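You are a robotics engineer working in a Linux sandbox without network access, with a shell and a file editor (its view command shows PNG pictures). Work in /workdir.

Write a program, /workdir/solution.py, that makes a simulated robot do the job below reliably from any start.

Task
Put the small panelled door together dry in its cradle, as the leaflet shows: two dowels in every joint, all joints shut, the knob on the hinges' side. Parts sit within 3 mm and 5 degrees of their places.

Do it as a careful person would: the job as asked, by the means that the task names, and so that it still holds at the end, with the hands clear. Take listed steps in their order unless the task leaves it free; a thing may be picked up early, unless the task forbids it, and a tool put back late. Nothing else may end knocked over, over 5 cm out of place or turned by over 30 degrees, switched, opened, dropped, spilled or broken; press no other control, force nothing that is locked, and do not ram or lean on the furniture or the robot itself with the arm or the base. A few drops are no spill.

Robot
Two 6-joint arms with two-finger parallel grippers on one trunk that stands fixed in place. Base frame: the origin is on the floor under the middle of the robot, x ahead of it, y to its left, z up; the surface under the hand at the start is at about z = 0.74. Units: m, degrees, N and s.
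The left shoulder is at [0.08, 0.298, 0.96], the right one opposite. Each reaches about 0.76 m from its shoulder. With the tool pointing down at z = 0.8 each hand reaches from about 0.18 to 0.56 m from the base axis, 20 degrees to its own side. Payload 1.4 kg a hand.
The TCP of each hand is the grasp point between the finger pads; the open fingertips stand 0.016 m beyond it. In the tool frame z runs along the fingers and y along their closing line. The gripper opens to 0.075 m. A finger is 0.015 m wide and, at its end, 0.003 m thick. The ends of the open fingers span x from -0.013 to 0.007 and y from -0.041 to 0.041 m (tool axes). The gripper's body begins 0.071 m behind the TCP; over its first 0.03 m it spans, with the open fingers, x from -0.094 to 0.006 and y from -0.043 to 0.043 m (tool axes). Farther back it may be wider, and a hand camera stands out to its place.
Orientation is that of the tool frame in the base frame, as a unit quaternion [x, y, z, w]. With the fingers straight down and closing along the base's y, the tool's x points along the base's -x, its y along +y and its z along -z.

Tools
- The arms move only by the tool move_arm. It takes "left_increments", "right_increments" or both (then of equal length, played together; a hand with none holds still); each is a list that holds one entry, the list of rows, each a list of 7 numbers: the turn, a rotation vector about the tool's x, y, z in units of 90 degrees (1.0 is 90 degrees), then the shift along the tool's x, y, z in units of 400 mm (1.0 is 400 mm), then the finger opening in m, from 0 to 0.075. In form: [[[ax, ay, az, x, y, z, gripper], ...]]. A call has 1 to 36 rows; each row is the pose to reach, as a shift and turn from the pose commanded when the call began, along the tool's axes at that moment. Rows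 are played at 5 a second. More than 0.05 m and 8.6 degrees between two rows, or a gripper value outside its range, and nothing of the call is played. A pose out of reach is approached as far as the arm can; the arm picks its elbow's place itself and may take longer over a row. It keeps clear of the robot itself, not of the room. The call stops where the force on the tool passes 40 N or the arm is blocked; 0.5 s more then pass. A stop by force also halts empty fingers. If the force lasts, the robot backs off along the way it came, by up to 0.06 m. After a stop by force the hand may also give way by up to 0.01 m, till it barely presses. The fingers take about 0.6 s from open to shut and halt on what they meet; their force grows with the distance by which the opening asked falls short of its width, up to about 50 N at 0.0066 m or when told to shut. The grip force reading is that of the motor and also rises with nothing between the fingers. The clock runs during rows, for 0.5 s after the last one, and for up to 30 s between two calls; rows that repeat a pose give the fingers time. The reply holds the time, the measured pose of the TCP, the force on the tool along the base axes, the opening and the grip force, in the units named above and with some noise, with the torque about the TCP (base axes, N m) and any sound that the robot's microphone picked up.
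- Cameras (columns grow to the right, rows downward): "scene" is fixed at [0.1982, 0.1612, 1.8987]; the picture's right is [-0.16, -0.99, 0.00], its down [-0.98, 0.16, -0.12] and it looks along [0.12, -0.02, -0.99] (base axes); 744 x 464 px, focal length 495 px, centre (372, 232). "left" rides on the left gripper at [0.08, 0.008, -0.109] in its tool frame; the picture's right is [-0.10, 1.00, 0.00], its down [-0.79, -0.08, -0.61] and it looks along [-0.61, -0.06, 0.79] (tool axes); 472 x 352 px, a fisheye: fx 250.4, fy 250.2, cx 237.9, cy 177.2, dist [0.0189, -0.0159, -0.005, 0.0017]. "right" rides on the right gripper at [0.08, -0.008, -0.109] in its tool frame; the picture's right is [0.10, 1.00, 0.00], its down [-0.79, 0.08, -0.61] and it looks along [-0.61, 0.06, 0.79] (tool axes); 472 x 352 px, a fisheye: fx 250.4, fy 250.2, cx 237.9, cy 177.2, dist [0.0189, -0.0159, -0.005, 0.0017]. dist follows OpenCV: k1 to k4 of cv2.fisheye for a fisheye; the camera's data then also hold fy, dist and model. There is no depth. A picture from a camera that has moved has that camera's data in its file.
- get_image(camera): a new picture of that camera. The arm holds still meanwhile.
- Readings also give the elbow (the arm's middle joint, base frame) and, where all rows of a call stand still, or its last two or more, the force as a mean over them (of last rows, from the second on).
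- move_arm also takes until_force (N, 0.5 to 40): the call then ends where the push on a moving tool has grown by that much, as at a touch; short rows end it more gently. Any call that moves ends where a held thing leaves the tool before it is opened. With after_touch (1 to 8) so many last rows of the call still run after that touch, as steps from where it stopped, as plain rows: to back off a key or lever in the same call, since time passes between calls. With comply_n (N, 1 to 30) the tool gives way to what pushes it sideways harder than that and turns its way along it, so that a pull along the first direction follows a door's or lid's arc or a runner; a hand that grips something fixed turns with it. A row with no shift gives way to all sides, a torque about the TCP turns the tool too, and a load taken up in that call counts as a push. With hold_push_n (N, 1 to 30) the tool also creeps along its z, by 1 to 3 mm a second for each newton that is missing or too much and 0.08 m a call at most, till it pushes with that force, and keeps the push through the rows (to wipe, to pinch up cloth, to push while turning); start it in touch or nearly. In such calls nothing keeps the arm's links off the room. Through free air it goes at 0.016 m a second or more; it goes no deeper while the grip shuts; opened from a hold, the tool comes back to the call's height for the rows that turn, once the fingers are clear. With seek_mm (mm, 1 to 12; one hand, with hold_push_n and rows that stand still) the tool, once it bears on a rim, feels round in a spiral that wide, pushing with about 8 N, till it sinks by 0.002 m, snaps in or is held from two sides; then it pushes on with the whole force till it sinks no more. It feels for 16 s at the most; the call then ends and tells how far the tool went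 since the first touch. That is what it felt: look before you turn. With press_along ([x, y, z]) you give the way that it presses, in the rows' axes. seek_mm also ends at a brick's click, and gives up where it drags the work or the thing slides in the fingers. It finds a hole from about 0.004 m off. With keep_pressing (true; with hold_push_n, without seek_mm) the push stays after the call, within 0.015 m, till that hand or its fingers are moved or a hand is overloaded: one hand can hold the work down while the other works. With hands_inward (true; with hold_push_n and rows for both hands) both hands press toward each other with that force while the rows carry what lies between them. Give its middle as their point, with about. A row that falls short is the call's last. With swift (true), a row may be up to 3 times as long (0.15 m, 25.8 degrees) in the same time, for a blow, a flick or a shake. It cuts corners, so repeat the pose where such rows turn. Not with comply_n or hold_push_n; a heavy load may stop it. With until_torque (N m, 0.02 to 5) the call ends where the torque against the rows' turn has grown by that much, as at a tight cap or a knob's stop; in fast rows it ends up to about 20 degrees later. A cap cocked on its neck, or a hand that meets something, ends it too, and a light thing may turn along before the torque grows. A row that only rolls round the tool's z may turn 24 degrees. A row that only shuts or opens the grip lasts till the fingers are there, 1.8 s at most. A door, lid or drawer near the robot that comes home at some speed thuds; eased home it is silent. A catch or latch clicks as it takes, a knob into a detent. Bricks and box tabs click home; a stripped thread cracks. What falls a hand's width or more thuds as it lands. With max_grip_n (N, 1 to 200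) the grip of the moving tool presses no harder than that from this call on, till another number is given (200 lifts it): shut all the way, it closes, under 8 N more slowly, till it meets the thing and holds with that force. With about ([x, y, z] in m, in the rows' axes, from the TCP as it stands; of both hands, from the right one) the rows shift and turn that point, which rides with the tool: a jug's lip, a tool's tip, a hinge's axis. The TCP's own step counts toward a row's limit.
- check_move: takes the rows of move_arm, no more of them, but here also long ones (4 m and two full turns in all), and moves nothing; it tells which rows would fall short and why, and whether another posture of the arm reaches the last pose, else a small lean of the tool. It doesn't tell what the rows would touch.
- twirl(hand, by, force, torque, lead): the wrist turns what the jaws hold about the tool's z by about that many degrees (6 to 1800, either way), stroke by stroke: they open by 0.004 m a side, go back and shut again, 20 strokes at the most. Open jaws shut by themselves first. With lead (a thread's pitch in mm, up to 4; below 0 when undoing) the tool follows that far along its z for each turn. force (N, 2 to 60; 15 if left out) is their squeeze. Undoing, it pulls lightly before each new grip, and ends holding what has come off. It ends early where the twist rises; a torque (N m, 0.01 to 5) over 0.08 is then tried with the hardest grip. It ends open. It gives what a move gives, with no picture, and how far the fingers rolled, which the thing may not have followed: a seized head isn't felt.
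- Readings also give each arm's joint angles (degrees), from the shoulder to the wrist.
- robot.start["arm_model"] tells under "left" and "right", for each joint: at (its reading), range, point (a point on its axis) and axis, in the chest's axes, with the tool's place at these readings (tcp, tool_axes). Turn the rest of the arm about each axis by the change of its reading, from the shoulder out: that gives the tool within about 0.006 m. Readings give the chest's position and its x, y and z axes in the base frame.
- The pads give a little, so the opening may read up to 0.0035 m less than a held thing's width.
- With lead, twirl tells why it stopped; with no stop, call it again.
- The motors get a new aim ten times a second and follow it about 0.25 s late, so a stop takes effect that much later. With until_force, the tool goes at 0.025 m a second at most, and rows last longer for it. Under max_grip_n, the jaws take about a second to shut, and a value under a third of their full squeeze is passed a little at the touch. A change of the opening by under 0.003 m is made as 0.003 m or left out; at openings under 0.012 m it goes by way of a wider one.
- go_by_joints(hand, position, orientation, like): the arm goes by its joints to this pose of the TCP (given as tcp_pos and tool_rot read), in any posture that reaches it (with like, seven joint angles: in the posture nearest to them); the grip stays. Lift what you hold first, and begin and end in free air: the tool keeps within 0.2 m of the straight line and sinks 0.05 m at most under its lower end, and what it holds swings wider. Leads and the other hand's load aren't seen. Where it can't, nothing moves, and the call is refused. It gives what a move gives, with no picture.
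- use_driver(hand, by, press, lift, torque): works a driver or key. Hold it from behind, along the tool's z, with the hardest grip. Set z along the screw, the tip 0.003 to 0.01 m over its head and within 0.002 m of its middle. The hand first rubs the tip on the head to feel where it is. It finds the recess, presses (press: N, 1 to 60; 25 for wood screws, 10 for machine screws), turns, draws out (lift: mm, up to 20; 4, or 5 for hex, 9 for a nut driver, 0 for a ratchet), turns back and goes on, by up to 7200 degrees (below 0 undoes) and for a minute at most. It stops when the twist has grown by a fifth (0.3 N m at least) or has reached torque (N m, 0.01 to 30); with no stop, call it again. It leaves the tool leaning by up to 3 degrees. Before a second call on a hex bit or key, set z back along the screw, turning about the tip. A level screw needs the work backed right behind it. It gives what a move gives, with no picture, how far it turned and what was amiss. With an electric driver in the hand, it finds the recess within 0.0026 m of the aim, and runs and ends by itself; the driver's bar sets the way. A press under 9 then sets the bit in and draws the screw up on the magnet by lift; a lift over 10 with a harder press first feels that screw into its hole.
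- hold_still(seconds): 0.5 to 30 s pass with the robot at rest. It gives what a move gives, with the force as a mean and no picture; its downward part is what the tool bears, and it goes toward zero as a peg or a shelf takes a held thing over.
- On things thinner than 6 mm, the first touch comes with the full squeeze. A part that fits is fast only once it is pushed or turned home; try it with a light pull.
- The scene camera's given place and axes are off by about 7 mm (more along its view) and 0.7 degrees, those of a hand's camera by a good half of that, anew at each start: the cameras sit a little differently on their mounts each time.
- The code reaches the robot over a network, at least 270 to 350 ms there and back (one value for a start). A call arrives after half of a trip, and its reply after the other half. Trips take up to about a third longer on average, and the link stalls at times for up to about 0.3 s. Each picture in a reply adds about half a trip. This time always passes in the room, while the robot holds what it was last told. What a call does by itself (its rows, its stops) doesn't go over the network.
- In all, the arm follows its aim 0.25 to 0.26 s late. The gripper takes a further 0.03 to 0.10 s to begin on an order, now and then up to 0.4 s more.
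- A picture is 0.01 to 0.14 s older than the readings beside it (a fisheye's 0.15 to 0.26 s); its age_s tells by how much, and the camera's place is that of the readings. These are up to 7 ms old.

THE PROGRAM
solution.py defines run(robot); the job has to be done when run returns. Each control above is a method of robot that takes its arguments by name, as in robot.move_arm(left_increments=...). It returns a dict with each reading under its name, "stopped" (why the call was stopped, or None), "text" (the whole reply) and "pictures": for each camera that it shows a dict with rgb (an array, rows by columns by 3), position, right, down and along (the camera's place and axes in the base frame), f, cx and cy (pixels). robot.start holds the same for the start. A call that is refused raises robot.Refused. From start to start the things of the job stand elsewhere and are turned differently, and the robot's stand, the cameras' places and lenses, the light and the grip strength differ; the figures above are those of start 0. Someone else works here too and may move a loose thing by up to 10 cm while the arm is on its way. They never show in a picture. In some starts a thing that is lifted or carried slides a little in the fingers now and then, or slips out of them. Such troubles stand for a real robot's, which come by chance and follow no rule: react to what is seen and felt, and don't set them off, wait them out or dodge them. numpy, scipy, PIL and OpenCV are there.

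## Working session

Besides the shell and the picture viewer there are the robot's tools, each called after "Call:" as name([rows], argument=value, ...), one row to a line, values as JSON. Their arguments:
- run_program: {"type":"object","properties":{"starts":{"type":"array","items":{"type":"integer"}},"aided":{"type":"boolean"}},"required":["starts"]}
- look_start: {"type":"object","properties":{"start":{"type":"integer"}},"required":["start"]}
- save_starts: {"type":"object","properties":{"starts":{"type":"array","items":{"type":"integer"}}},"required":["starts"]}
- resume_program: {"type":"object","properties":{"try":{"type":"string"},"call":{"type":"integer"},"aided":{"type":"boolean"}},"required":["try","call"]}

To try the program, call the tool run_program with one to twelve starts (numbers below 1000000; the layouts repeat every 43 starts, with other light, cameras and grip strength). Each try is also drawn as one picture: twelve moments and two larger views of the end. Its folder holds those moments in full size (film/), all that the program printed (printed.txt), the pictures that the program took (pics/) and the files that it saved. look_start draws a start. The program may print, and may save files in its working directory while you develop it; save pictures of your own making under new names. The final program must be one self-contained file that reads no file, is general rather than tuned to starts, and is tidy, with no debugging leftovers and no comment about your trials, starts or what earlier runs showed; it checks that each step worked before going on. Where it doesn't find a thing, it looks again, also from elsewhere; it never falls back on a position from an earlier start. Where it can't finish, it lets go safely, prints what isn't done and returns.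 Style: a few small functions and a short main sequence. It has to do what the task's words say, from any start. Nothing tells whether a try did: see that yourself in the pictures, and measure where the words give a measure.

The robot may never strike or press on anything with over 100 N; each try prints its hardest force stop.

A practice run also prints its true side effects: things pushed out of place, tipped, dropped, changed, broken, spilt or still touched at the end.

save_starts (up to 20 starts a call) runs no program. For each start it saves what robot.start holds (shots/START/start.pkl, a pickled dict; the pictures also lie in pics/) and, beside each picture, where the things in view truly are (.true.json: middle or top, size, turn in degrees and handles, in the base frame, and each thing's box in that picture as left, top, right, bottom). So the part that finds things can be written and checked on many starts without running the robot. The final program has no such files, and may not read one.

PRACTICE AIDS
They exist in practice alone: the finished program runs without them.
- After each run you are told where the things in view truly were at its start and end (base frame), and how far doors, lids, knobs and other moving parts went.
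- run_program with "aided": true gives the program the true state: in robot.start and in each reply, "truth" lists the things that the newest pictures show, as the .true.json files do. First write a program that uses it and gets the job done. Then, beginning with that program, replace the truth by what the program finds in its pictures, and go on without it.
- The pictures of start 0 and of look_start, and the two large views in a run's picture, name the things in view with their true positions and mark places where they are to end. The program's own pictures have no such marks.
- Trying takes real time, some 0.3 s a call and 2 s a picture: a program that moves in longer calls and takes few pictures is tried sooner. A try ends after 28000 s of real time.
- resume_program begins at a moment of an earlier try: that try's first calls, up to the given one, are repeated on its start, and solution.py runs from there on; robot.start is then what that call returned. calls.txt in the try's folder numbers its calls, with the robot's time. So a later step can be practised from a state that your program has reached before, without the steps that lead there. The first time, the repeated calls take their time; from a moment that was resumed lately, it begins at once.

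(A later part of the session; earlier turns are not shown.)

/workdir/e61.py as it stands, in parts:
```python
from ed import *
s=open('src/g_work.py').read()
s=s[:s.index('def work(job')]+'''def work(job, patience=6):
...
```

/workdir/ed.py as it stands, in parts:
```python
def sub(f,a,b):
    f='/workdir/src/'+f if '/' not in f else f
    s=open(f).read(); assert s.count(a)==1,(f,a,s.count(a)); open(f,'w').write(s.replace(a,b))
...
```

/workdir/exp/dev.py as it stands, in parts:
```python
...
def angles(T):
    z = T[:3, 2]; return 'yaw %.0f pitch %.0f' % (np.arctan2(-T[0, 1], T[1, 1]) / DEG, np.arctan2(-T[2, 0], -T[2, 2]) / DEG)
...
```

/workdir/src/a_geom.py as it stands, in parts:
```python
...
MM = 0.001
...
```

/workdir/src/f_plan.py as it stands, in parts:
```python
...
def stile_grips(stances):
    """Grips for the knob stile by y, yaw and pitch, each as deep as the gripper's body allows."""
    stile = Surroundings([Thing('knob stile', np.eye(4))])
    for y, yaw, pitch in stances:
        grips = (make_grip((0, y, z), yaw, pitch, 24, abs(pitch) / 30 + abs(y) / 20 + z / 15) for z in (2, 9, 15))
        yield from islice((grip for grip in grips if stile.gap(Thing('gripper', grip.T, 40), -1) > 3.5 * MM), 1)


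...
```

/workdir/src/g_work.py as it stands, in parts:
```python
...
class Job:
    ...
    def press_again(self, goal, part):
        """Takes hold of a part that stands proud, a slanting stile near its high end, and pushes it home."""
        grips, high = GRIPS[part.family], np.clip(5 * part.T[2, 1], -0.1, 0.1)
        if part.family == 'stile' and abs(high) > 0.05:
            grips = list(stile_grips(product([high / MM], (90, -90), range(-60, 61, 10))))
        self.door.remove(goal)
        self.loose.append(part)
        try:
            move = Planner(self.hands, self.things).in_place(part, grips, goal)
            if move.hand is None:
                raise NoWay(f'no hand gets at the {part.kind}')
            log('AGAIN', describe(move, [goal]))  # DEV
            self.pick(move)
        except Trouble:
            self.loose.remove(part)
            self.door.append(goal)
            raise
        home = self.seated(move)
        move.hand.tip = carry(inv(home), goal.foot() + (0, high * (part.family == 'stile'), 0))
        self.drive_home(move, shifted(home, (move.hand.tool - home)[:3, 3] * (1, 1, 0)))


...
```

```bash
cd /workdir && cat src/f_plan.py && cat t74.py t75.py
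```

```text
# ---------------------------------------------------------------- planning

def in_door(kind, y, z, T=np.eye(4)):
    return Thing(kind, shifted(T, np.array([0, y, z]) * MM))


LOWER_DOWELS, UPPER_DOWELS = ([in_door('dowel', y, z) for y in HOLES] for z in (STILE_TOP, RAIL_TOP))
RAILS = [in_door('end rail', -125, 100), in_door('middle rail', 0, 100), in_door('end rail', 125, 100, HALF_TURN)]
PANELS = [in_door('panel', y, 99) for y in (-62.5, 62.5)]


class Surroundings:
    """The table and things that a hand has to keep clear of."""

    def __init__(self, things):
        self.parts = [(t.points(), t.solids()) for t in things]
        self.bounds = np.array([(points.min(0), points.max(0)) for points, _ in self.parts])

    def near(self, points, margin):
        near = (points.min(0) - margin < self.bounds[:, 1]) & (self.bounds[:, 0] < points.max(0) + margin)
        return [self.parts[k] for k in np.flatnonzero(near.all(1))]

    def gap(self, thing, table=-1.5 * MM):
        points, solids = thing.points(), thing.solids()
        gaps = [points[:, 2].min() - table, 30 * MM]
        for their_points, their_solids in self.near(points, 30 * MM):
            gaps += [distance(their_solids, points).min(), distance(solids, their_points).min()]
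        return min(gaps)

    def gripper_gap(self, hand, T, opening, table=-1.5 * MM):
        """The gap to the gripper at a pose, also as the robot reads it: it keeps that pose off its own trunk."""
        gap = self.gap(hand.gripper(T, opening), table)
        if (T[:3, 3] - hand.base[:3, 3])[0] < 0.25:
            gap = min(gap, TRUNK.gap(hand.gripper(hand.foot @ forward(hand.joints_for(T)), opening), -1) - 2 * MM)
        return gap

    def arm_gap(self, hand, q):
        """The gap to the wrist and the forearm."""
        _, _, elbow, wrist, centre, _ = carry(hand.base, links(q)[1])
        points = np.vstack([np.linspace(centre, wrist, 3), np.linspace(wrist, elbow, 7)])
        return min([30 * MM] + [distance(solids, points).min() - 42 * MM for _, solids in self.near(points, 70 * MM)])

    def hides(self, point, eye):
        return any(hidden(eye, point[None], solids, 0)[0] for _, solids in self.near(np.array([point, eye]), 0))


TRUNK = Surroundings([Thing('trunk', np.eye(4))])


@dataclass(eq=False)
class Grip:
    """The tool's pose in a thing's frame, the thing's width, how unhandy that is, and how short of home it lets go.

    A slanting grip needs slack between the open fingers, and gives the thing a tipping as they shut.
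    """
    T: np.ndarray
    width: float
    cost: float
    short: float = 0.0
    slack: float = 0.0
    tipping: np.ndarray = field(default_factory=pose)


def make_grip(point, yaw, pitch, width, cost, pad=(0, 0, 0)):
    """The grip that lays a point of the pads on a point of the thing, in mm and degrees."""
    R = pointing(yaw * DEG, pitch * DEG)
    return Grip(pose(R, (point - R @ pad) * MM), width * MM, cost)


def panel_grips():
    """Grips for a panel, the better if its lower corner shows. One that would meet the rails lets it slide the last bit."""
    rails = Surroundings(RAILS)
    for pitch, y, depth in product(range(-40, 41, 8), range(-24, 25, 12), (15, 30, 42, 55)):
        grip = make_grip((0, y, 60 - depth), 90, pitch, 5, abs(pitch - 8) / 30 + depth / 30 + abs(y) / 40)
        _, down, along = carry(inv(grip.T @ CAMERA_MOUNT), (0, -43 * MM, -60 * MM))
        grip.cost += max(0, np.arctan2(-down, along) / DEG - 36) / 2
        if distance(gripper_shape(5).solids[6:] @ inv(grip.T), SHAPES['panel'].points).min() > 1.5 * MM:
            for short in (0, 10, 18, 26, 34):
                if rails.gap(Thing('gripper', shifted(PANELS[0].T @ grip.T, short * MM * UP), 13)) > 2.5 * MM:
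                    yield replace(grip, cost=grip.cost + (2 + short / 15) * bool(short), short=short * MM)
                    break


def stile_grips(stances):
    """Grips for the knob stile by y, yaw and pitch, each as deep as the gripper's body allows."""
    stile = Surroundings([Thing('knob stile', np.eye(4))])
    for y, yaw, pitch in stances:
        grips = (make_grip((0, y, z), yaw, pitch, 24, abs(pitch) / 30 + abs(y) / 20 + z / 15) for z in (2, 9, 15))
        yield from islice((grip for grip in grips if stile.gap(Thing('gripper', grip.T, 40), -1) > 3.5 * MM), 1)


def slanting_grip(y, way):
    """A grip for a stile that lies close to something: the fingers tip it away, over its lower edge."""
    tipping = turned(np.eye(4), np.array([way * 12, 0, -22.5]) * MM, (0, way * 22 * DEG, 0))
    return replace(make_grip((0, y, 16), np.sign(y) * 90, 0, 24, WEAK), slack=23 * MM, tipping=tipping)


# Grips that cost this much serve only to move things about on the table.
WEAK = 8
RAIL_SIDES = ((0, 50), (90, 24), (180, 50), (270, 24))
KNOB_IN_SIGHT = list(product((1, -1), (-30, -22, -15, 0, 15, 22, 30, 38), (26, 32, 38, 50)))
GRIPS = {
    'dowel': [make_grip((0, 0, 12), 0, p, 10, abs(p - 20) / 15, (0, 0, 9)) for p in (20, 8, 32, 44, -5, -20)]
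    + [make_grip((0, 0, 10), 0, 53, 10, 5, (0, 0, 12.5)), make_grip((0, 0, 12), 0, -46, 10, 6, (3.5, 0, 13.5))]
    + [make_grip((0, 0, 16), yaw, p, 10, WEAK, (2, 0, 12.5)) for yaw in (0, 5, 10) for p in range(42, 64, 3)]
    + [make_grip((0, 0, z), 0, p, 10, WEAK, (2, 0, 12.5)) for z in (0, 13, -13) for p in (70, 90, -70, -60, -52)],
    'rail': [make_grip((0, 0, 42), yaw, p, width, abs(p - 15) / 15 + (width < 30), (-3, 0, 0))
             for yaw, width in RAIL_SIDES for p in (15, 0, 28, 40, 52, 64, -15, -46)]
    + [make_grip((0, 0, z), yaw, p, width, WEAK, (x, 0, 8)) for yaw, width in RAIL_SIDES
       for p, x, z in ((90, 0, 0), (64, -3, 42), (70, -3, 42), (0, 5, 44), (0, 11, 44))],
    'panel': list(panel_grips()),
    'stile': [*stile_grips((side * y, side * 90, p) for side, p, y in KNOB_IN_SIGHT),
              *(slanting_grip(y, way) for y in (-26, 26) for way in (1, -1))],
}
FLIPS = [np.eye(4), pose(ry(np.pi))]
SYMMETRIES = {
    'dowel': np.array([flip @ pose(rz(yaw * DEG)) for flip in FLIPS for yaw in range(0, 360, 15)]),
    'end rail': np.array(FLIPS),
    'middle rail': np.array(FLIPS + [HALF_TURN @ flip for flip in FLIPS]),
    'panel': np.array([np.eye(4), HALF_TURN]),
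    'knob stile': np.array([np.eye(4)]),
}
RESTS = {
    'dowel': [resting('dowel', [0]), resting('dowel', range(0, 180, 45), ry(90 * DEG))],
    'rail': [resting('rail', range(0, 360, 45)), resting('rail', range(0, 360, 45), ry(90 * DEG))],
    'panel': [],
    'stile': [resting('knob stile', range(0, 360, 20))],
}


def approach_cost(hand, T, thing, opening, around, way, short):
    """How unhandy it is to bring the gripper straight down from a way above a pose at a thing to short of it."""
    pivot = thing.foot() + way * UP
    top, lean = hand.within_reach(shifted(T, (way + 4 * MM) * UP), pivot, 9 if thing.kind == 'panel' else 3)
    if top is None:
        return np.inf
    gap = around.arm_gap(hand, hand.joints_for(T))
    for height in np.linspace(short, way + 20 * MM, 4):
        gap = min(gap, around.gripper_gap(hand, shifted(T, height * UP), opening))
        if gap < 0.5 * MM:
            return np.inf
    eye = (hand.tool_at(top) @ hand.camera)[:3, 3]
    blind = sum(around.hides(pivot + 5 * MM * UP, eye - (back, 0, 0)) for back in (0, 18 * MM))
    failures = sum(length(offset(T, other) / spread(25, 25, 25, 20, 20, 20)) < 1 for other in hand.shunned)
    return lean + lean ** 2 / 8 + 8 * MM / gap + 2.5 * blind + 4 * failures


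def best_approach(hand, thing, hold, opening, around, way, short=0.0):
    """The cost and pose of the handiest way to bring the tool to a pose in a thing's frame."""
    poses = thing.T @ SYMMETRIES[thing.kind] @ hold
    q = inverse(inv(hand.base) @ poses) - hand.model[6:12]
    costs = 6 * DEG / room(q).clip(1e-6) + (q[:, 4] ** 2 + 0.4 * q[:, 5] ** 2) + 20 * poses[:, 2, 1] ** 2
    costs += ((-45 * DEG - q[:, 2]).clip(0) / (10 * DEG)) ** 2
    costs[(room(q) < 2 * DEG) | (abs(q[:, 5]) > 112 * DEG) | (poses[:, 2, 2] > -0.3) | (abs(poses[:, 2, 1]) > 0.4)] = np.inf
    best = np.inf, None
    for k in np.argsort(costs):
        if costs[k] >= best[0]:
            break
        cost = costs[k] + approach_cost(hand, poses[k], thing, opening, around, way, short)
        best = min(best, (cost, poses[k]), key=lambda pair: pair[0])
    return best


@dataclass
class Move:
    """A hand takes a thing in a grip and brings it to a pose."""
    cost: float = np.inf
    hand: Hand = None
    thing: Thing = None
    grip: Grip = None
    start: np.ndarray = None
    end: np.ndarray = None
    goal: Thing = None


WAY_IN = {'dowel': 20 * MM, 'rail': 20 * MM, 'panel': 116 * MM, 'stile': 20 * MM}
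WAY_OUT = {'dowel': 20 * MM, 'rail': 20 * MM, 'panel': 30 * MM, 'stile': 20 * MM}


class Planner:
    """Plans moves among things as they now stand."""

    def __init__(self, hands, things):
        self.hands, self.things = hands, things
        self.around = lru_cache(None)(lambda moved: Surroundings([t for t in things if t is not moved]))
        self.take, self.put = lru_cache(None)(self.take), lru_cache(None)(self.put)

    def take(self, hand, thing, grip):
        return best_approach(hand, thing, grip.tipping @ grip.T, grip.width + grip.slack + 10 * MM, self.around(thing),
                             WAY_OUT[thing.family])

    def put(self, hand, goal, grip):
        return best_approach(hand, goal, grip.T, max(grip.width + 6 * MM, 13 * MM), self.around(None),
                             WAY_IN[goal.family], grip.short)

    def holds(self, grips):
        return product(sorted(grips, key=lambda grip: grip.cost), self.hands)

    def in_place(self, thing, grips=None, goal=None):
        """The handiest way to take hold of a thing where it is."""
        best = Move()
        for grip, hand in self.holds(grips or GRIPS[thing.family]):
            if grip.cost + 0.5 > best.cost:
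                break
            take, start = self.take(hand, thing, grip)
            if grip.cost + take < best.cost:
                best = Move(grip.cost + take, hand, thing, grip, start, start, goal)
        return best

    def direct(self, thing, goal, limit=WEAK):
        """The handiest move of a thing to a goal, in a grip that costs less than a limit."""
        best = Move()
        for grip, hand in self.holds(GRIPS[thing.family]):
            if grip.cost + 1 > min(best.cost, limit):
                break
            take, start = self.take(hand, thing, grip)
            if grip.cost + take < best.cost:
                put, end = self.put(hand, goal, grip)
                if grip.cost + put + take < best.cost:
                    best = Move(grip.cost + put + take, hand, thing, grip, start, end, goal)
        return best

    def free_places(self, thing, rests):
        """The thing as it could rest on the table, beginning with the places that both arms reach best."""
        chest = self.hands[0].base @ inv(self.hands[0].foot)
        spots = carry(chest, [(x, y, 0.74) for x in np.arange(0.26, 0.52, 0.03) for y in np.arange(-0.48, 0.49, 0.04)])
        for spot, (R, z) in product(sorted(spots, key=lambda spot: length(spot - carry(chest, (0.35, 0, 0.74)))), rests):
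            place = Thing(thing.kind, pose(R, (*spot[:2], z)))
            if place.points()[:, 0].min() > -0.24 and self.around(thing).gap(place, -np.inf) > 25 * MM:
                yield place

    def aside(self, move):
        """The move that brings what a hand holds back to where it was, or else to a free place."""
        grip = replace(move.grip, T=inv(move.hand.load.T), short=0)
        for place in [move.thing, *self.free_places(move.thing, sum(RESTS[move.thing.family], []))]:
            cost, end = self.put(move.hand, place, grip)
            if cost < 25:
                return replace(move, end=end, goal=place)
        return replace(move, end=move.start, goal=move.thing)

    def roundabout(self, thing, goals, coming=()):
        """The move to a place on the table from which a thing gets on best, when other things have come."""
        others, best, least = [t for t in self.things if t is not thing], Move(), np.inf
        now, later = Planner(self.hands, others), Planner(self.hands, [*others, *coming])
        for rests in RESTS[thing.family]:
            for place in islice(self.free_places(thing, rests), 25 * len(rests)):
                move = now.direct(thing, place, least)
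                if move.cost < least:
                    onward = min(later.direct(place, goal, min(least - move.cost, WEAK)).cost for goal in goals)
                    onward = min(onward, 40 + min(later.in_place(place).cost, 30))
                    if move.cost + onward < least:
                        best, least = move, move.cost + onward
            if best.hand:
                break
        return best


def next_move(hands, things, loose, goals):
    """The handiest move of a loose part to one of the goals, else towards them.

    Parts that the rails and panels would shut in go first, and dowels of that sort are moved away in time.
    """
    if sum(thing.family == goals[0].family for thing in loose) < len(goals):
        raise Trouble(f'a {goals[0].family} is missing')
    coming = [part for part in RAILS + PANELS if part not in things]
    now, later = Planner(hands, things), Planner(hands, things + coming)
    urge = {t: min(later.in_place(t).cost, 40) for t in loose if t.family in ('dowel', goals[0].family)}
    if goals == RAILS:
        for dowel in (t for t in urge if t.kind == 'dowel' and urge[t] > now.in_place(t).cost + 6):
            if (move := now.roundabout(dowel, UPPER_DOWELS[::2], coming)).hand:
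                return move
    pairs = [(thing, goal) for thing in urge for goal in goals if thing.kind == goal.kind]
    def rank(move):
        if goals[0].kind != 'panel' or move.hand is None:
            return move.cost - 2 * urge.get(move.thing, 0)
        then = Planner(hands, [t for t in things if t is not move.thing] + [move.goal])
        return move.cost + min([99] + [then.direct(t, goal).cost for t, goal in pairs if t != move.thing and goal != move.goal])

    move = min((now.direct(*pair) for pair in pairs), default=Move(), key=rank)
    for thing in sorted(dict(pairs), key=urge.get):
        if move.hand is None:
            move = now.roundabout(thing, [goal for goal in goals if goal.kind == thing.kind])
    if move.hand is None:
        raise NoWay(f'no {goals[0].family} is within reach')
    return move


def route(hand, goal, around, height, opening):
    """Three legs of readings that lead to a pose: straight up, across at a height or over what is higher, and down."""
    def gap(q):
        return min(around.arm_gap(hand, q), *map(around.gap, hand.body(hand.tool_at(q), opening)))

    def rise(T, margin):
        """How far a pose must rise to be clear."""
        lift = max(0, height - hand.lowest(T))
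        while gap(q := hand.near(shifted(T, lift * UP))) < margin or hand.lowest(hand.tool_at(q)) < height - 3 * MM:
            lift += 10 * MM
        return lift

    def climb(T, lift):
        return [hand.near(shifted(T, z * UP)) for z in np.linspace(0, lift, 2 + int(lift / (20 * MM)))]

    ends, ways = (hand.tool, goal), []
    lifts = np.array([rise(T, 12 * MM) for T in ends])
    first, last = (hand.near(shifted(T, lift * UP)) for T, lift in zip(ends, lifts))
    shares = np.linspace(0, 1, 4 + int(abs(last - first).max() / (4 * DEG)))
    for inward in (0, 0.06, 0.12, 0.18):
        with suppress(NoWay):
            poses = [shifted(hand.tool_at(first + share * (last - first)), (-inward * np.sin(np.pi * share), 0, 0))
                     for share in shares]
            more = np.r_[0, [rise(T, 29 * MM if abs(last - first).max() > 8 * DEG else 10 * MM) for T in poses[1:-1]], 0]
            more = ndimage.maximum_filter1d(more, 3)
            across = np.array([hand.near(shifted(T, lift * UP)) for T, lift in zip(poses, more)])
            least = min(map(gap, np.vstack([across, (across[1:] + across[:-1]) / 2])))
            log('    route', inward, lifts / MM, more / MM, 'least %.0f' % (least / MM))  # DEV
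            radii = [length(forward(q)[:2, 3]) for q in across]
            if least > 8 * MM and min(radii) > min(0.135, radii[0], radii[-1]) - 5 * MM:
                ways.append((more.max() + inward / 2, more[[0, -1]] + lifts, across))
                if more.max() < 35 * MM:
                    break
    if not ways:
        raise NoWay(f'the {hand.side} hand has no free way')
    _, lifts, across = min(ways, key=lambda way: way[0])
    up, down = (climb(T, lift) if lift > MM else [] for T, lift in zip(ends, lifts))
    return up[1:], list(across[1:]), down[-2::-1]
# dry run of the planner and the routes from the first survey of runs
from t23 import *
import lib,re
def log(*a): pass
lib.log=log
def dry(run):
    c=min(int(f.split('_')[-1][:-4]) for f in glob.glob(f'runs/{run}/state_*.pkl'))
    job=job_from(run,c); H=job.hands; t0=time.time()
    for t in job.loose:
        if t.kind=='dowel': square_up(t,job.things)
    for h in H:
        h.q=h.aim=h.parked()
        def travel(w,step=0,h=h):
            if len(w): h.q=h.aim=w[-1]
        h.travel=travel
    out=[]
    for goals in map(list,job.steps):
        o=[]
        for n in range(14):
            goals=[g for g in goals if g not in job.door]
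            if not goals: break
            try:
                m=next_move(H,job.things,job.loose,goals); h=m.hand; tag='%s%s%.0f'%('' if m.goal in goals else '~'+m.thing.kind[0],h.side[0].upper(),m.cost)
                o.append(tag)
                if m.thing.kind in('panel','knob stile'): o[-1]+='(%s)'%angles(m.end).split()[-1]
                h.gap=h.opening=0.03
                job.go(h,shifted(m.start,(m.thing.points()[:,2].max()+.018-h.lowest(m.start))*UP),opening=m.grip.width+m.grip.slack+.01)
                h.q=h.near(m.start); h.gap=m.grip.width; h.opening=0; job.loose.remove(m.thing); h.load=Thing(m.thing.kind,inv(m.start)@m.thing.T@m.grip.tipping)
                home=job.seated(m); h.tip=carry(inv(home),m.goal.foot())
                job.go(h,shifted(home,(WAY_IN[m.goal.family]+.025)*UP))
                h.q=h.near(home); h.load=None; h.tip=np.zeros(3); h.gap=h.opening=m.grip.width+.008
                (job.door if m.goal in goals else job.loose).append(m.goal)
            except Trouble as e:
                o.append('!!'+str(e)+str([(t.at/MM).round().tolist() for t in job.loose if t.family==goals[0].family])+str([round(g.at[1]*1000) for g in goals])); job.door+=goals
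                for h in H: h.load=None; h.tip=np.zeros(3); h.q=h.parked()
        out.append(' '.join(o))
    print('%2d'%(int(run.split('start')[1])%43),run[:3],' | '.join(out),'%.0fs'%(time.time()-t0),flush=True)
import lib as L
for run in sys.argv[1:]: dry(run)
from t23 import *
for run in ['046_start167','046_start181','046_start161','046_start165','045_start132','046_start171','046_start145']:
    c=max(int(f.split('_')[-1][:-4]) for f in glob.glob(f'runs/{run}/state_*.pkl'))
    job=job_from(run,c); goal=job.steps[-1][0]; job.door=[t for t in job.door if t is not goal]; job.loose=[t for t in job.loose if t.kind!='knob stile']
    o=[]
    for high in (-100,-60,0,60,100):
        part=Thing('knob stile',turned(shifted(goal.T,(3+abs(high)*.06)*MM*UP),goal.at,(high/5000*(1.5 if abs(high)==100 else 1)*2,0,0)))
        grips=list(stile_grips(product([high],(90,-90),range(-60,61,10)))) if high else GRIPS['stile']
        m=Planner(job.hands,job.things+[part]).in_place(part,grips,goal)
        o.append((high,m.hand and (m.hand.side[0],angles(m.start),round(m.cost-m.grip.cost,1))))
    print(run,o)
```

```bash
cd /workdir && (OMP_NUM_THREADS=1 timeout 560 python t74.py $(cat layouts.txt | tr ' ' '\n' | awk 'NR%2==1') > dryA.txt 2>&1 &) ; (OMP_NUM_THREADS=1 timeout 560 python t74.py $(cat layouts.txt | tr ' ' '\n' | awk 'NR%2==0') > dryB.txt 2>&1 &) ; cat src/a_geom.py
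```

```text
"""Puts the small panelled door together in its cradle.

All places are kept in the bench frame: origin on the table under the middle of the cradle, y along the
cradle, z up. Things are found and followed by fitting their edges to the pictures.
"""
from contextlib import suppress
from dataclasses import dataclass, field, replace
from functools import cached_property, lru_cache
from itertools import combinations, cycle, islice, product

import cv2
import numpy as np
from scipy import ndimage
from scipy.optimize import least_squares
from scipy.spatial import ConvexHull
from scipy.spatial.transform import Rotation

MM = 0.001
DEG = np.pi / 180
UP = np.array([0.0, 0.0, 1.0])


class Trouble(Exception):
    """A step did not work."""


class NoWay(Trouble):
    """An arm cannot get somewhere."""


class Stopped(Trouble):
    """An arm met more resistance than the robot lets it push against."""


# A fit that has too little to go by ends in a ValueError.
SETBACKS = Trouble, ValueError


# ---------------------------------------------------------------- poses

def rx(a):
    c, s = np.cos(a), np.sin(a)
    return np.array([[1, 0, 0], [0, c, -s], [0, s, c]])


def ry(a):
    c, s = np.cos(a), np.sin(a)
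    return np.array([[c, 0, s], [0, 1, 0], [-s, 0, c]])


def rz(a):
    c, s = np.cos(a), np.sin(a)
    return np.array([[c, -s, 0], [s, c, 0], [0, 0, 1]])


def pose(R=np.eye(3), p=(0, 0, 0)):
    T = np.eye(4)
    T[:3, :3], T[:3, 3] = R, p
    return T


def inv(T):
    return pose(T[:3, :3].T, -T[:3, :3].T @ T[:3, 3])


def twist(x):
    """The pose for a shift and a rotation vector."""
    return pose(cv2.Rodrigues(np.array(x[3:], float))[0], x[:3])


def twists(rows):
    poses = np.tile(np.eye(4), (len(rows), 1, 1))
    poses[:, :3, :3], poses[:, :3, 3] = Rotation.from_rotvec(rows[:, 3:]).as_matrix(), rows[:, :3]
    return poses


def untwist(T):
    return np.r_[T[:3, 3], Rotation.from_matrix(T[:3, :3]).as_rotvec()]


def offset(A, B):
    """Shift and rotation vector that lead from A to B, in the outer axes."""
    return untwist(pose(B[:3, :3] @ A[:3, :3].T, B[:3, 3] - A[:3, 3]))


def shifted(T, d):
    return pose(T[:3, :3], T[:3, 3] + d)


def turned(T, point, turn):
    """A pose turned about a point by a rotation vector."""
    return pose(p=point) @ twist(np.r_[0, 0, 0, turn]) @ pose(p=-point) @ T


def levelled(T):
    """The upright pose at the same place whose y has the same heading."""
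    return pose(rz(np.arctan2(-T[0, 1], T[1, 1])), T[:3, 3])


def carry(T, points):
    """Points moved by a pose, or by each of many."""
    points = np.asarray(points)
    return points @ np.swapaxes(T[..., :3, :3], -1, -2) + (T[:, None, :3, 3] if T.ndim > 2 else T[:3, 3])


def length(v):
    return np.linalg.norm(v, axis=-1)


def pointing(yaw, pitch, roll=0.0):
    """Tool axes: fingers down, leaning by pitch towards the heading yaw."""
    return rz(yaw) @ ry(-pitch) @ rx(roll) @ np.diag([-1.0, 1.0, -1.0])


# ---------------------------------------------------------------- an arm, from its foot

JOINT_LOW = np.array([-148, -88, -62, -178, -88, -118]) * DEG
JOINT_HIGH = np.array([148, 118, 85, -0.8, 88, 118]) * DEG
WRIST_TO_TCP = np.array([0.044, 0, 0.1663])


def links(q):
    """The tool's pose, a point on each joint's axis, and these axes."""
    turret = rz(q[0])
    shoulder = turret @ [0.02, 0, 0]
    elbow = shoulder + turret @ ry(q[1]) @ [0, 0, 0.264]
    wrist = elbow + turret @ ry(q[1] + q[2]) @ [0.245, 0, 0.06]
    pitched = turret @ ry(q[1] + q[2] + q[3])
    centre = wrist + pitched @ [0, 0, -0.074]
    R = pitched @ rx(q[4]) @ rz(q[5]) @ pointing(0, 0)
    return (pose(R, centre + R @ WRIST_TO_TCP), np.array([0 * UP, shoulder, elbow, wrist, centre, centre]),
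            np.array([UP, turret[:, 1], turret[:, 1], turret[:, 1], pitched[:, 0], -R[:, 2]]))


def forward(q):
    return links(q)[0]


def jacobian(q):
    T, points, axes = links(q)
    return np.vstack([np.cross(axes, T[:3, 3] - points).T, axes.T])


def inverse(T):
    """Joint angles for a tool pose, or for each of many; the elbow is straight where a pose is too far."""
    x, y, z = (T[..., :3, 3] - T[..., :3, :3] @ WRIST_TO_TCP).T
    turn = np.arctan2(y, x)
    ahead, left, up = np.moveaxis(T[..., :3, :3] * (-1, 1, -1), (-2, -1), (0, 1))
    ahead, left = np.cos(turn) * ahead + np.sin(turn) * left, np.cos(turn) * left - np.sin(turn) * ahead
    pitch = np.arctan2(ahead[2], up[2])
    out, high = np.hypot(x, y) - 0.02 + 0.074 * np.sin(pitch), z + 0.074 * np.cos(pitch)
    upper, lower = 0.264, np.hypot(0.245, 0.06)
    bend = np.arccos(np.clip((out ** 2 + high ** 2 - upper ** 2 - lower ** 2) / (2 * upper * lower), -1, 1))
    shoulder = np.arctan2(out, high) - np.arctan2(lower * np.sin(bend), upper + lower * np.cos(bend))
    elbow = bend - np.arctan2(0.245, 0.06)
    return np.array([turn, shoulder, elbow, pitch - shoulder - elbow,
                     np.arcsin(np.clip(-left[2], -1, 1)), np.arctan2(left[0], left[1])]).T


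def room(q):
    """The least angle that any joint has left."""
    return np.minimum(q - JOINT_LOW, JOINT_HIGH - q).min(-1)


def weight_torques(q):
    """About what each joint bears of the arm's own weight."""
    T, points, axes = links(q)
    centres = np.vstack([(points[1:5] + points[2:6]) / 2, carry(T, [-0.035, 0, -0.095])])
    weights = np.triu(np.ones((6, 5)), -1) * [14.4, 9.6, 4.6, 3.9, 7.4]
    levers = weights @ centres - weights.sum(1)[:, None] * points
    return levers[:, 0] * axes[:, 1] - levers[:, 1] * axes[:, 0]


# ---------------------------------------------------------------- shapes, given in mm

def line(a, b, step=4):
    """Samples of a straight edge: rows of point and direction."""
    a, span = np.array(a, float), np.subtract(b, a)
    n = max(1, round(length(span) / step))
    return np.c_[(a + span * (np.arange(n)[:, None] + 0.5) / n) * MM, np.tile(span / length(span), (n, 1))]


def chain(points, step=4):
    return np.vstack([line(a, b, step) for a, b in zip(points, points[1:])])


def rectangle(x0, x1, y0, y1, z, step=4):
    return chain([(x0, y0, z), (x1, y0, z), (x1, y1, z), (x0, y1, z), (x0, y0, z)], step)


def ring(x, y, z, radius, n=14):
    a = (np.arange(n) + 0.5) * 2 * np.pi / n
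    return np.c_[np.c_[x + radius * np.cos(a), y + radius * np.sin(a), z + 0 * a] * MM, -np.sin(a), np.cos(a), 0 * a]


def box_edges(x0, x1, y0, y1, z0, z1, step=4):
    posts = [line((x, y, z0), (x, y, z1), step) for x in (x0, x1) for y in (y0, y1)]
    return np.vstack([rectangle(x0, x1, y0, y1, z0, step), rectangle(x0, x1, y0, y1, z1, step), *posts])


def hull(points):
    """A convex solid as twelve planes."""
    return np.resize(np.unique(ConvexHull(np.array(points) * MM).equations.round(6), axis=0), (12, 4))


def box(x0, x1, y0, y1, z0, z1):
    return hull(list(product((x0, x1), (y0, y1), (z0, z1))))


def rod(x, y, radius, z0, z1):
    return hull([(x + radius * np.cos(a), y + radius * np.sin(a), z)
                 for a in np.arange(10) * np.pi / 5 for z in (z0, z1)])


def distance(solids, points):
    """How far each point lies from the nearest solid at least; below zero inside."""
    return np.min([(planes[:, :3] @ points.T + planes[:, 3:]).max(0) for planes in solids], axis=0)


def hidden(eye, points, solids, grown):
    """Which points lie behind the solids when these are grown by so much?"""
    out = np.zeros(len(points), bool)
    for planes in solids:
        rate = planes[:, :3] @ (points - eye).T
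        rate[rate == 0] = 1e-12
        meets = (grown - planes[:, :3] @ eye - planes[:, 3])[:, None] / rate
        out |= np.where(rate < 0, meets, 0).max(0).clip(0) < np.where(rate < 0, 1, meets).min(0).clip(None, 1)
    return out


class Shape:
    """Convex solids, the edges that show in pictures, and points that outline it for clearances."""

    def __init__(self, boxes, edges=None, solids=(), outline=()):
        self.solids = np.array([box(*b) for b in boxes] + list(solids))
        self.edges = np.vstack(edges or [box_edges(*b) for b in boxes])
        self.points = np.vstack([box_edges(*b, step=5) for b in boxes] + list(outline))[:, :3]


JOINTS = (-125, 0, 125)
HOLES = [joint + side for joint in JOINTS for side in (-11, 11)]
STILE_TOP, RAIL_TOP = 45, 155


def cradle_shape():
    """The cradle, with the edges of the table's rim."""
    boxes, edges = [], [rectangle(-255, 415.5, -605.5, 602, 0, 20)]
    for s in (-1, 1):
        boxes += [(-40, 40, s * 151, s * 170, 0, 28.2), (s * 28.2, s * 40, -170, 170, 0, 6)]
        edges += [line((-40, s * 170, z), (40, s * 170, z), 6) for z in (0, 28.2)]
        for t, (near, far) in product((-1, 1), ((33.1, 57), (126.3, 170))):
            boxes += [(t * 13, t * 40, s * near, s * far, 0, 28.2)]
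            top = [(13, near), (40, near), (40, far)] + [(13, far)] * (far < 170)
            edges += [chain([(t * x, s * y, 28.2) for x, y in top], 6)]
            edges += [line((t * 40, s * y, 6), (t * 40, s * y, 28.2), 6) for y in (near, far)]
        edges += [line((s * x, a, 6), (s * x, a + 66, 6), 7) for x in (28.2, 40) for a in (-125, -33, 59)]
    return Shape(boxes, edges)


def hinge_stile_shape():
    edges = [rectangle(-12, 12, -150, 150, 22.5, 5)] + [ring(0, y, 22.5, 5.1) for y in HOLES]
    edges += [rectangle(-3, 3, s * 19.2, s * 106, 22.5, 7) for s in (-1, 1)]
    return Shape([(-12, 12, -150, 150, -22.5, 22.5)], edges)


def rack_shape():
    holes = [ring(x, y, 11, 5.4, 8) for x in (-22.5, 22.5) for y in range(-90, 91, 36)]
    return Shape([(-43, 43, -110, 110, -11, 11)], [box_edges(-43, 43, -110, 110, -11, 11, 7)] + holes)


def rail_shape(grooves):
    edges = [box_edges(-12, 12, -25, 25, -55, 55, 3)] + [ring(0, y, z, 5.1) for y in (-11, 11) for z in (-55, 55)]
    for s, z in product(grooves, (-55, 55)):
        edges += [chain([(-3, s * 25, z), (-3, s * 19, z), (3, s * 19, z), (3, s * 25, z)], 2),
                  line((np.sign(z) * 3, s * 25, -55), (np.sign(z) * 3, s * 25, 55), 5)]
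    return Shape([(-12, 12, -25, 25, -55, 55)], edges)


def panel_shape():
    """A board that is chamfered round its upper and lower ends."""
    boxes = [(-2.5, 2.5, -43, 43, -58, 58), (-1.3, 1.3, -41.8, 41.8, -60, 60)]
    corners = [line((-1.2, y, z), (1.2, y, z), 0.5) for b in boxes for y in b[2:4] for z in b[4:]]
    return Shape(boxes, [box_edges(*boxes[0])] + [rectangle(*boxes[1][:4], z) for z in (-60, 60)] + corners)


KNOB = pose(ry(90 * DEG), (-28 * MM, 0, 3 * MM))
LEAFLET = [(-10, -211.5, -10), (-10, 211.5, -10), (135, 211.5, 258), (135, -211.5, 258)]
SHAPES = {
    'cradle': cradle_shape(),
    'hinge stile': hinge_stile_shape(),
    'rack': rack_shape(),
    'dowel': Shape([], [ring(0, 0, 20, 3.9, 12), ring(0, 0, -18.8, 4.7, 12), line((0, -5, -17), (0, -5, 17), 2.5),
                        line((0, 5, -17), (0, 5, 17), 2.5)],
                   [rod(0, 0, 5.1, -20, 20)], [ring(0, 0, z, 5, 8) for z in range(-20, 21, 5)]),
    'rail': rail_shape([]),
    'end rail': rail_shape([1]),
    'middle rail': rail_shape([-1, 1]),
    'panel': panel_shape(),
    'knob stile': Shape([(-12, 12, -150, 150, -22.5, 22.5), (-34, -12, -11, 11, -8, 14)],
                        [box_edges(-12, 12, -150, 150, -22.5, 22.5, 5)]),
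    'knob': Shape([(-5, 5, -5, 5, -2, 2)], [line((0, y, -2), (0, y, 2), 0.4) for y in (-11, 11)]),
    'stand': Shape([(-30, 30, -115, 115, -14, 14)], [box_edges(-30, 30, -115, 115, -14, 14, 6)]),
    'leaflet': Shape([], [chain(LEAFLET + LEAFLET[:1], 15)], [hull(LEAFLET + [(260, y, -10) for y in (-212, 212)])],
                     [chain(LEAFLET + LEAFLET[:1], 8)]),
    'trunk': Shape([(-60, 161, -422, 422, 790, 850), (10, 115, 250, 350, 850, 1000), (10, 115, -350, -250, 850, 1000)],
                   [line((161, -420, 795), (161, 420, 795), 8)]),
}

CAMERA_MOUNT = pose(ry(-37.75 * DEG) @ rz(90 * DEG), (0.0804, 0, -0.1094))
FINGER_BACK = [(13.5, 3.0), (6.5, 4.3), (-7.5, 6.9), (-12.5, 8.1), (-17.5, 10.0), (-27.5, 14.0), (-47.5, 22.6)]


@lru_cache(None)
def gripper_shape(opening):
    """The gripper with its camera at an opening given in mm."""
    solids, outline, edges = [], [], []
    for s in (-1, 1):
        def section(z, thick):
            return [(x, s * (opening / 2 + y), z) for x, y in ((6.7, 0), (6.7, thick), (z - 18, thick), (z - 18, 0))]
        for a, b in (((16, 3), (-12, 8)), ((-12, 8), (-52, 25)), ((-52, 25), (-71, 26))):
            solids += [hull(section(*a) + section(*b))]
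            outline += [line(p, q) for p, q in zip(section(*a), section(*b))]
        outline += [chain(section(16, 3) + section(16, 3)[:1], 3)]
        edges += [chain([(6.5, s * (opening / 2 + y), z) for z, y in FINGER_BACK], 2),
                  line((-11.3, s * opening / 2, 5), (-31.4, s * (opening / 2 + 1.2), -14), 2),
                  line((6.5, s * (opening / 2 + 1), 15.5), (6.5, s * (opening / 2 + 2), 15.5), 0.15)]
    boxes = [(-94, 7, -45, 45, -101, -66), (-90, 0, -45, 45, -210, -101), (0, 80, -14, 14, -145, -113)]
    camera = carry(CAMERA_MOUNT, np.array(list(product((-22, 22), (-13, 13), (-28, 1)))) * MM) / MM
    outline += [box_edges(*b, step=9) for b in boxes] + [line(a, b, 9) for a, b in combinations(camera, 2)]
    shape = Shape([], edges, solids + [box(*b) for b in boxes] + [hull(camera)], outline)
    shape.seen = shape.solids[:-2]
    return shape


def facing(kind, poses, eye):
    """The poses, those of round things turned so that x and z point to the eye's side."""
    if kind in ('dowel', 'knob'):
        poses, sight = poses.copy(), eye - poses[..., :3, 3]
        poses[..., :3, 2] *= np.where((poses[..., :3, 2] * sight).sum(-1, keepdims=True) < 0, -1, 1)
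        side = np.cross(poses[..., :3, 2], sight)
        poses[..., :3, 1] = side / length(side)[..., None]
        poses[..., :3, 0] = np.cross(poses[..., :3, 1], poses[..., :3, 2])
    return poses


@dataclass(eq=False)
class Thing:
    kind: str
    T: np.ndarray
    opening: int = 0
    shades: tuple = (0, 0)

    @property
    def shape(self):
        return gripper_shape(self.opening) if self.kind == 'gripper' else SHAPES[self.kind]

    @property
    def family(self):
        return self.kind.split()[-1]

    @property
    def at(self):
        return self.T[:3, 3]

    def solids(self):
        return self.shape.solids @ inv(self.T)

    def points(self):
        return carry(self.T, self.shape.points)

    def foot(self):
        """The point under its middle that is as low as any of it."""
        return np.r_[self.at[:2], self.points()[:, 2].min()]

    def edges(self, eye):
        """Its edge samples that face an eye: rows of point and direction."""
        edges, T = self.shape.edges, facing(self.kind, self.T, eye)
        if self.kind != 'gripper':
            edges = edges[~hidden(carry(inv(T), eye), edges[:, :3], self.shape.solids, -0.7 * MM)]
        edges = np.c_[carry(T, edges[:, :3]), edges[:, 3:] @ T[:3, :3].T]
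        return np.vstack([edges, Thing('knob', T @ KNOB).edges(eye)]) if self.kind == 'knob stile' else edges
```

```bash
cd /workdir && python - <<'E'
from ed import *
sub('src/f_plan.py','''def stile_grips(stances):
    """Grips for the knob stile by y, yaw and pitch, each as deep as the gripper's body allows."""''','''def stile_grips(stances, best=0):
    """Grips for the knob stile by y, yaw and pitch, each as deep as the gripper's body allows; one y is best."""''')
sub('src/f_plan.py','abs(pitch) / 30 + abs(y) / 20 + z / 15) for z in (2, 9, 15))','abs(pitch) / 30 + abs(y - best) / 20 + z / 15) for z in (2, 9, 15))')
sub('src/g_work.py','grips = list(stile_grips(product([high / MM], (90, -90), range(-60, 61, 10))))','grips = list(stile_grips(product(np.multiply((1, 0.8, 0.6), high / MM), (90, -90), range(-60, 61, 10)), high / MM))')
sub('t75.py','grips=list(stile_grips(product([high],(90,-90),range(-60,61,10)))) if high','grips=list(stile_grips(product(np.multiply((1,.8,.6),high),(90,-90),range(-60,61,10)),high)) if high')
sub('t75.py',"angles(m.start),","angles(m.start),round(m.grip.T[1,3]*1000),")
E
head -20 t23.py; cat lib.py | head -5; cat exp/dev.py; cat exp/all.py; cat dryA.txt dryB.txt | grep -v route
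```

```text
from t19 import *
def job_from(run,call):
    S=pickle.load(open(f'/workdir/runs/{run}/state_{call}.pkl','rb'))
    rb=Rb(); rb.start=pickle.load(open('shots/0/start.pkl','rb')); job=Job(rb)
    for h,d in zip(job.hands,S['hands']):
        h.__dict__.update(d); h.shunned=[]; h.load=d['load'] and Thing(*d['load'])
    job.door+=[min(sum(job.steps,[]),key=lambda g:length(g.at-T[:3,3])) for _,T,*_ in S['door']]; job.loose=[Thing(*t) for t in S['loose']]
    job.trunk = Thing('trunk', S['trunk']) if S.get('trunk') is not None else None
    return job
if __name__=='__main__':
    job=job_from('039_start18',897)
    P=Planner(job.hands,job.things)
    for t in job.loose:
        print(t.kind,t.at/MM,t.T[:3,2],t.T[:3,1])
        if t.kind=='dowel': show(P,t,P.take)
    d=[t for t in job.loose if t.kind=='dowel'][1]
    h=job.hands[1]
    for g in GRIPS['dowel']:
        poses=d.T@SYMMETRIES['dowel']@g.T; q=inverse(inv(h.base)@poses)-h.model[6:12]
        ok=(room(q)>2*DEG)&(poses[:,2,2]<-.4)&(abs(poses[:,2,1])<.4)
import glob,pickle,json,sys,time
for f in sorted(glob.glob('/workdir/src/[a-w]_*.py')): exec(compile(open(f).read(),f,'exec'))
np.set_printoptions(precision=2,suppress=True,linewidth=180)
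def save(name,ims,cols=2,s=1.0):
    ims=[cv2.resize(i,None,fx=s,fy=s,interpolation=cv2.INTER_CUBIC if s>=1 else cv2.INTER_AREA) for i in ims]


# ---------------------------------------------------------------- development harness
import pickle, time, sys, traceback, json, resource
LOG = open('log.txt', 'w')
UNIT = np.array([MM] * 3 + [DEG] * 3)
np.set_printoptions(precision=1, suppress=True, linewidth=200)
REC = None
LIMIT = 1800
def log(*a):
    print(*[str(x).replace('\n', '') if isinstance(x, np.ndarray) else x for x in a], file=LOG, flush=True)

class Recorder:
    def __init__(self, robot, first=0):
        global REC
        self.robot, self.count, self.truth, self.time = robot, first, None, 0
        self.start, self.Refused, REC = robot.start, robot.Refused, self
    def __getattr__(self, name):
        def call(**kw):
            self.count += 1
            if self.count > LIMIT: raise RuntimeError('call limit')
            reply = getattr(self.robot, name)(**kw)
            self.truth, self.time = reply.get('truth', self.truth), reply.get('time', self.time)
            if 'truth' in reply and name == 'get_image': watch(reply['truth'])
            if reply.get('stopped') or 'ound' in reply.get('text', ''): log('   !!', self.count, reply.get('stopped'), [l for l in reply['text'].split('\n') if 'ound' in l])
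            return reply
        return call

SEEN = []
NAMES = {'fluted dowel': 'dowel', 'twin-grooved rail': 'middle rail', 'plywood door panel': 'panel', 'slotted block': 'stand', 'dowel holder': 'rack'}
JOB = None
def watch(truth):
    for t in truth:
        kind, c = NAMES.get(t['name'], t['name']), np.array(t['centre'])
        if kind in SHAPES and not any(k == kind and length(c - p) < 0.003 for k, p in SEEN):
            tips = [(h.foot @ forward(h.q))[:3, 3] for h in JOB.hands if h.load] if JOB else []
            if not any(length(c - p) < 0.12 for p in tips):
                if JOB and JOB.surveys: log('  truth new', REC.count, kind, c * 1000, t['yaw'], t['tilt'])
                SEEN.append((kind, c))
def compare(job):
    log('stock', [(t.kind[:3], *(t.at / MM).round().astype(int).tolist(), *([round(np.arccos(min(1, abs(t.T[2, 2]))) / DEG)] if abs(t.T[2, 2]) < .99 else [])) for t in job.loose], len(job.loose), 'dowels', sum(t.kind == 'dowel' for t in job.loose))

SNAPS = open('snaps.pkl', 'wb')
def snap(tag, view, things):
    ok, png = cv2.imencode('.png', view.rgb)
    pickle.dump(dict(tag=tag, call=REC.count, truth=REC.truth, things=[(t.kind, t.T.copy()) for t in things],
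                     view=dict(rgb=png, T=view.T, focal=view.focal, centre=view.centre, fisheye=view.fisheye, gripper=(view.gripper.T, view.gripper.opening))), SNAPS)
    SNAPS.flush()

def checkpoint(job):
    th = lambda ts: [(t.kind, t.T, 0, t.shades) for t in ts]
    hands = [{k: v for k, v in h.__dict__.items() if k not in ('robot', 'reply', 'sightings', 'load')} | dict(sightings=list(h.sightings.items()), load=h.load and (h.load.kind, h.load.T)) for h in job.hands]
    more = {k: v for k, v in job.__dict__.items() if k not in ('hands', 'busy', 'door', 'loose', 'steps', 'trunk')}
    pickle.dump(dict(hands=hands, busy=job.busy and job.busy.side, door=th(job.door[2:]), loose=th(job.loose), more=more, trunk=job.trunk and job.trunk.T), open(f'state_{REC.count}.pkl', 'wb'))
    log('== checkpoint', REC.count, 't=%.0f' % REC.time, 'rss', resource.getrusage(0).ru_maxrss // 1024, 'cpu %.0f' % time.process_time())

def restore(robot, run, call):
    S = pickle.load(open(f'/workdir/runs/{run}/state_{call}.pkl', 'rb'))
    job = Job(Recorder(robot, call))
    for h, d in zip(job.hands, S['hands']):
        h.__dict__.update(d); h.sightings = {(*v['q'], *v['torques'], *v['lag']) if isinstance(v, dict) else v: s for v, s in d.get('sightings', [])}; h.load = d['load'] and Thing(*d['load'])
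        if h.side == S['busy']: job.busy = h
    job.door += [min(sum(job.steps, []), key=lambda g: length(g.at - T[:3, 3])) for _, T, *_ in S['door']]; job.loose = [Thing(*t) for t in S['loose']]
    job.trunk = Thing('trunk', S['trunk']) if S.get('trunk') is not None else None
    job.surveys = 1; job.__dict__.update(S['more'])
    global JOB; JOB = job
    return job

def angles(T):
    z = T[:3, 2]; return 'yaw %.0f pitch %.0f' % (np.arctan2(-T[0, 1], T[1, 1]) / DEG, np.arctan2(-T[2, 0], -T[2, 2]) / DEG)
def describe(m, goals):
    return f'MOVE @{REC.count} {m.hand.side} {m.thing.kind} {m.thing.at / MM} {angles(m.start)} -> {"" if m.goal in goals else "table "}{m.goal.at / MM} {angles(m.end)} cost {m.cost:.1f}'

def guarded(f):
    def run(robot):
        try:
            f(robot)
        except Exception:
            log(traceback.format_exc()); print(traceback.format_exc().splitlines()[-1])
    return run

@guarded
def run(robot):
    global JOB
    JOB = job = Job(Recorder(robot))
    log("FINISHED", work(job, 3))
    job.park()
    log('END', [[g.kind for g in s] for s in job.missing()]); print('missing', sum(map(len, job.missing())), 'surveys', job.surveys)Traceback (most recent call last):
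  File "<stdin>", line 7, in <module>
  File "/workdir/ed.py", line 3, in sub
    s=open(f).read(); assert s.count(a)==1,(f,a,s.count(a)); open(f,'w').write(s.replace(a,b))
      ~~~~^^^
FileNotFoundError: [Errno 2] No such file or directory: '/workdir/src/t75.py'
```

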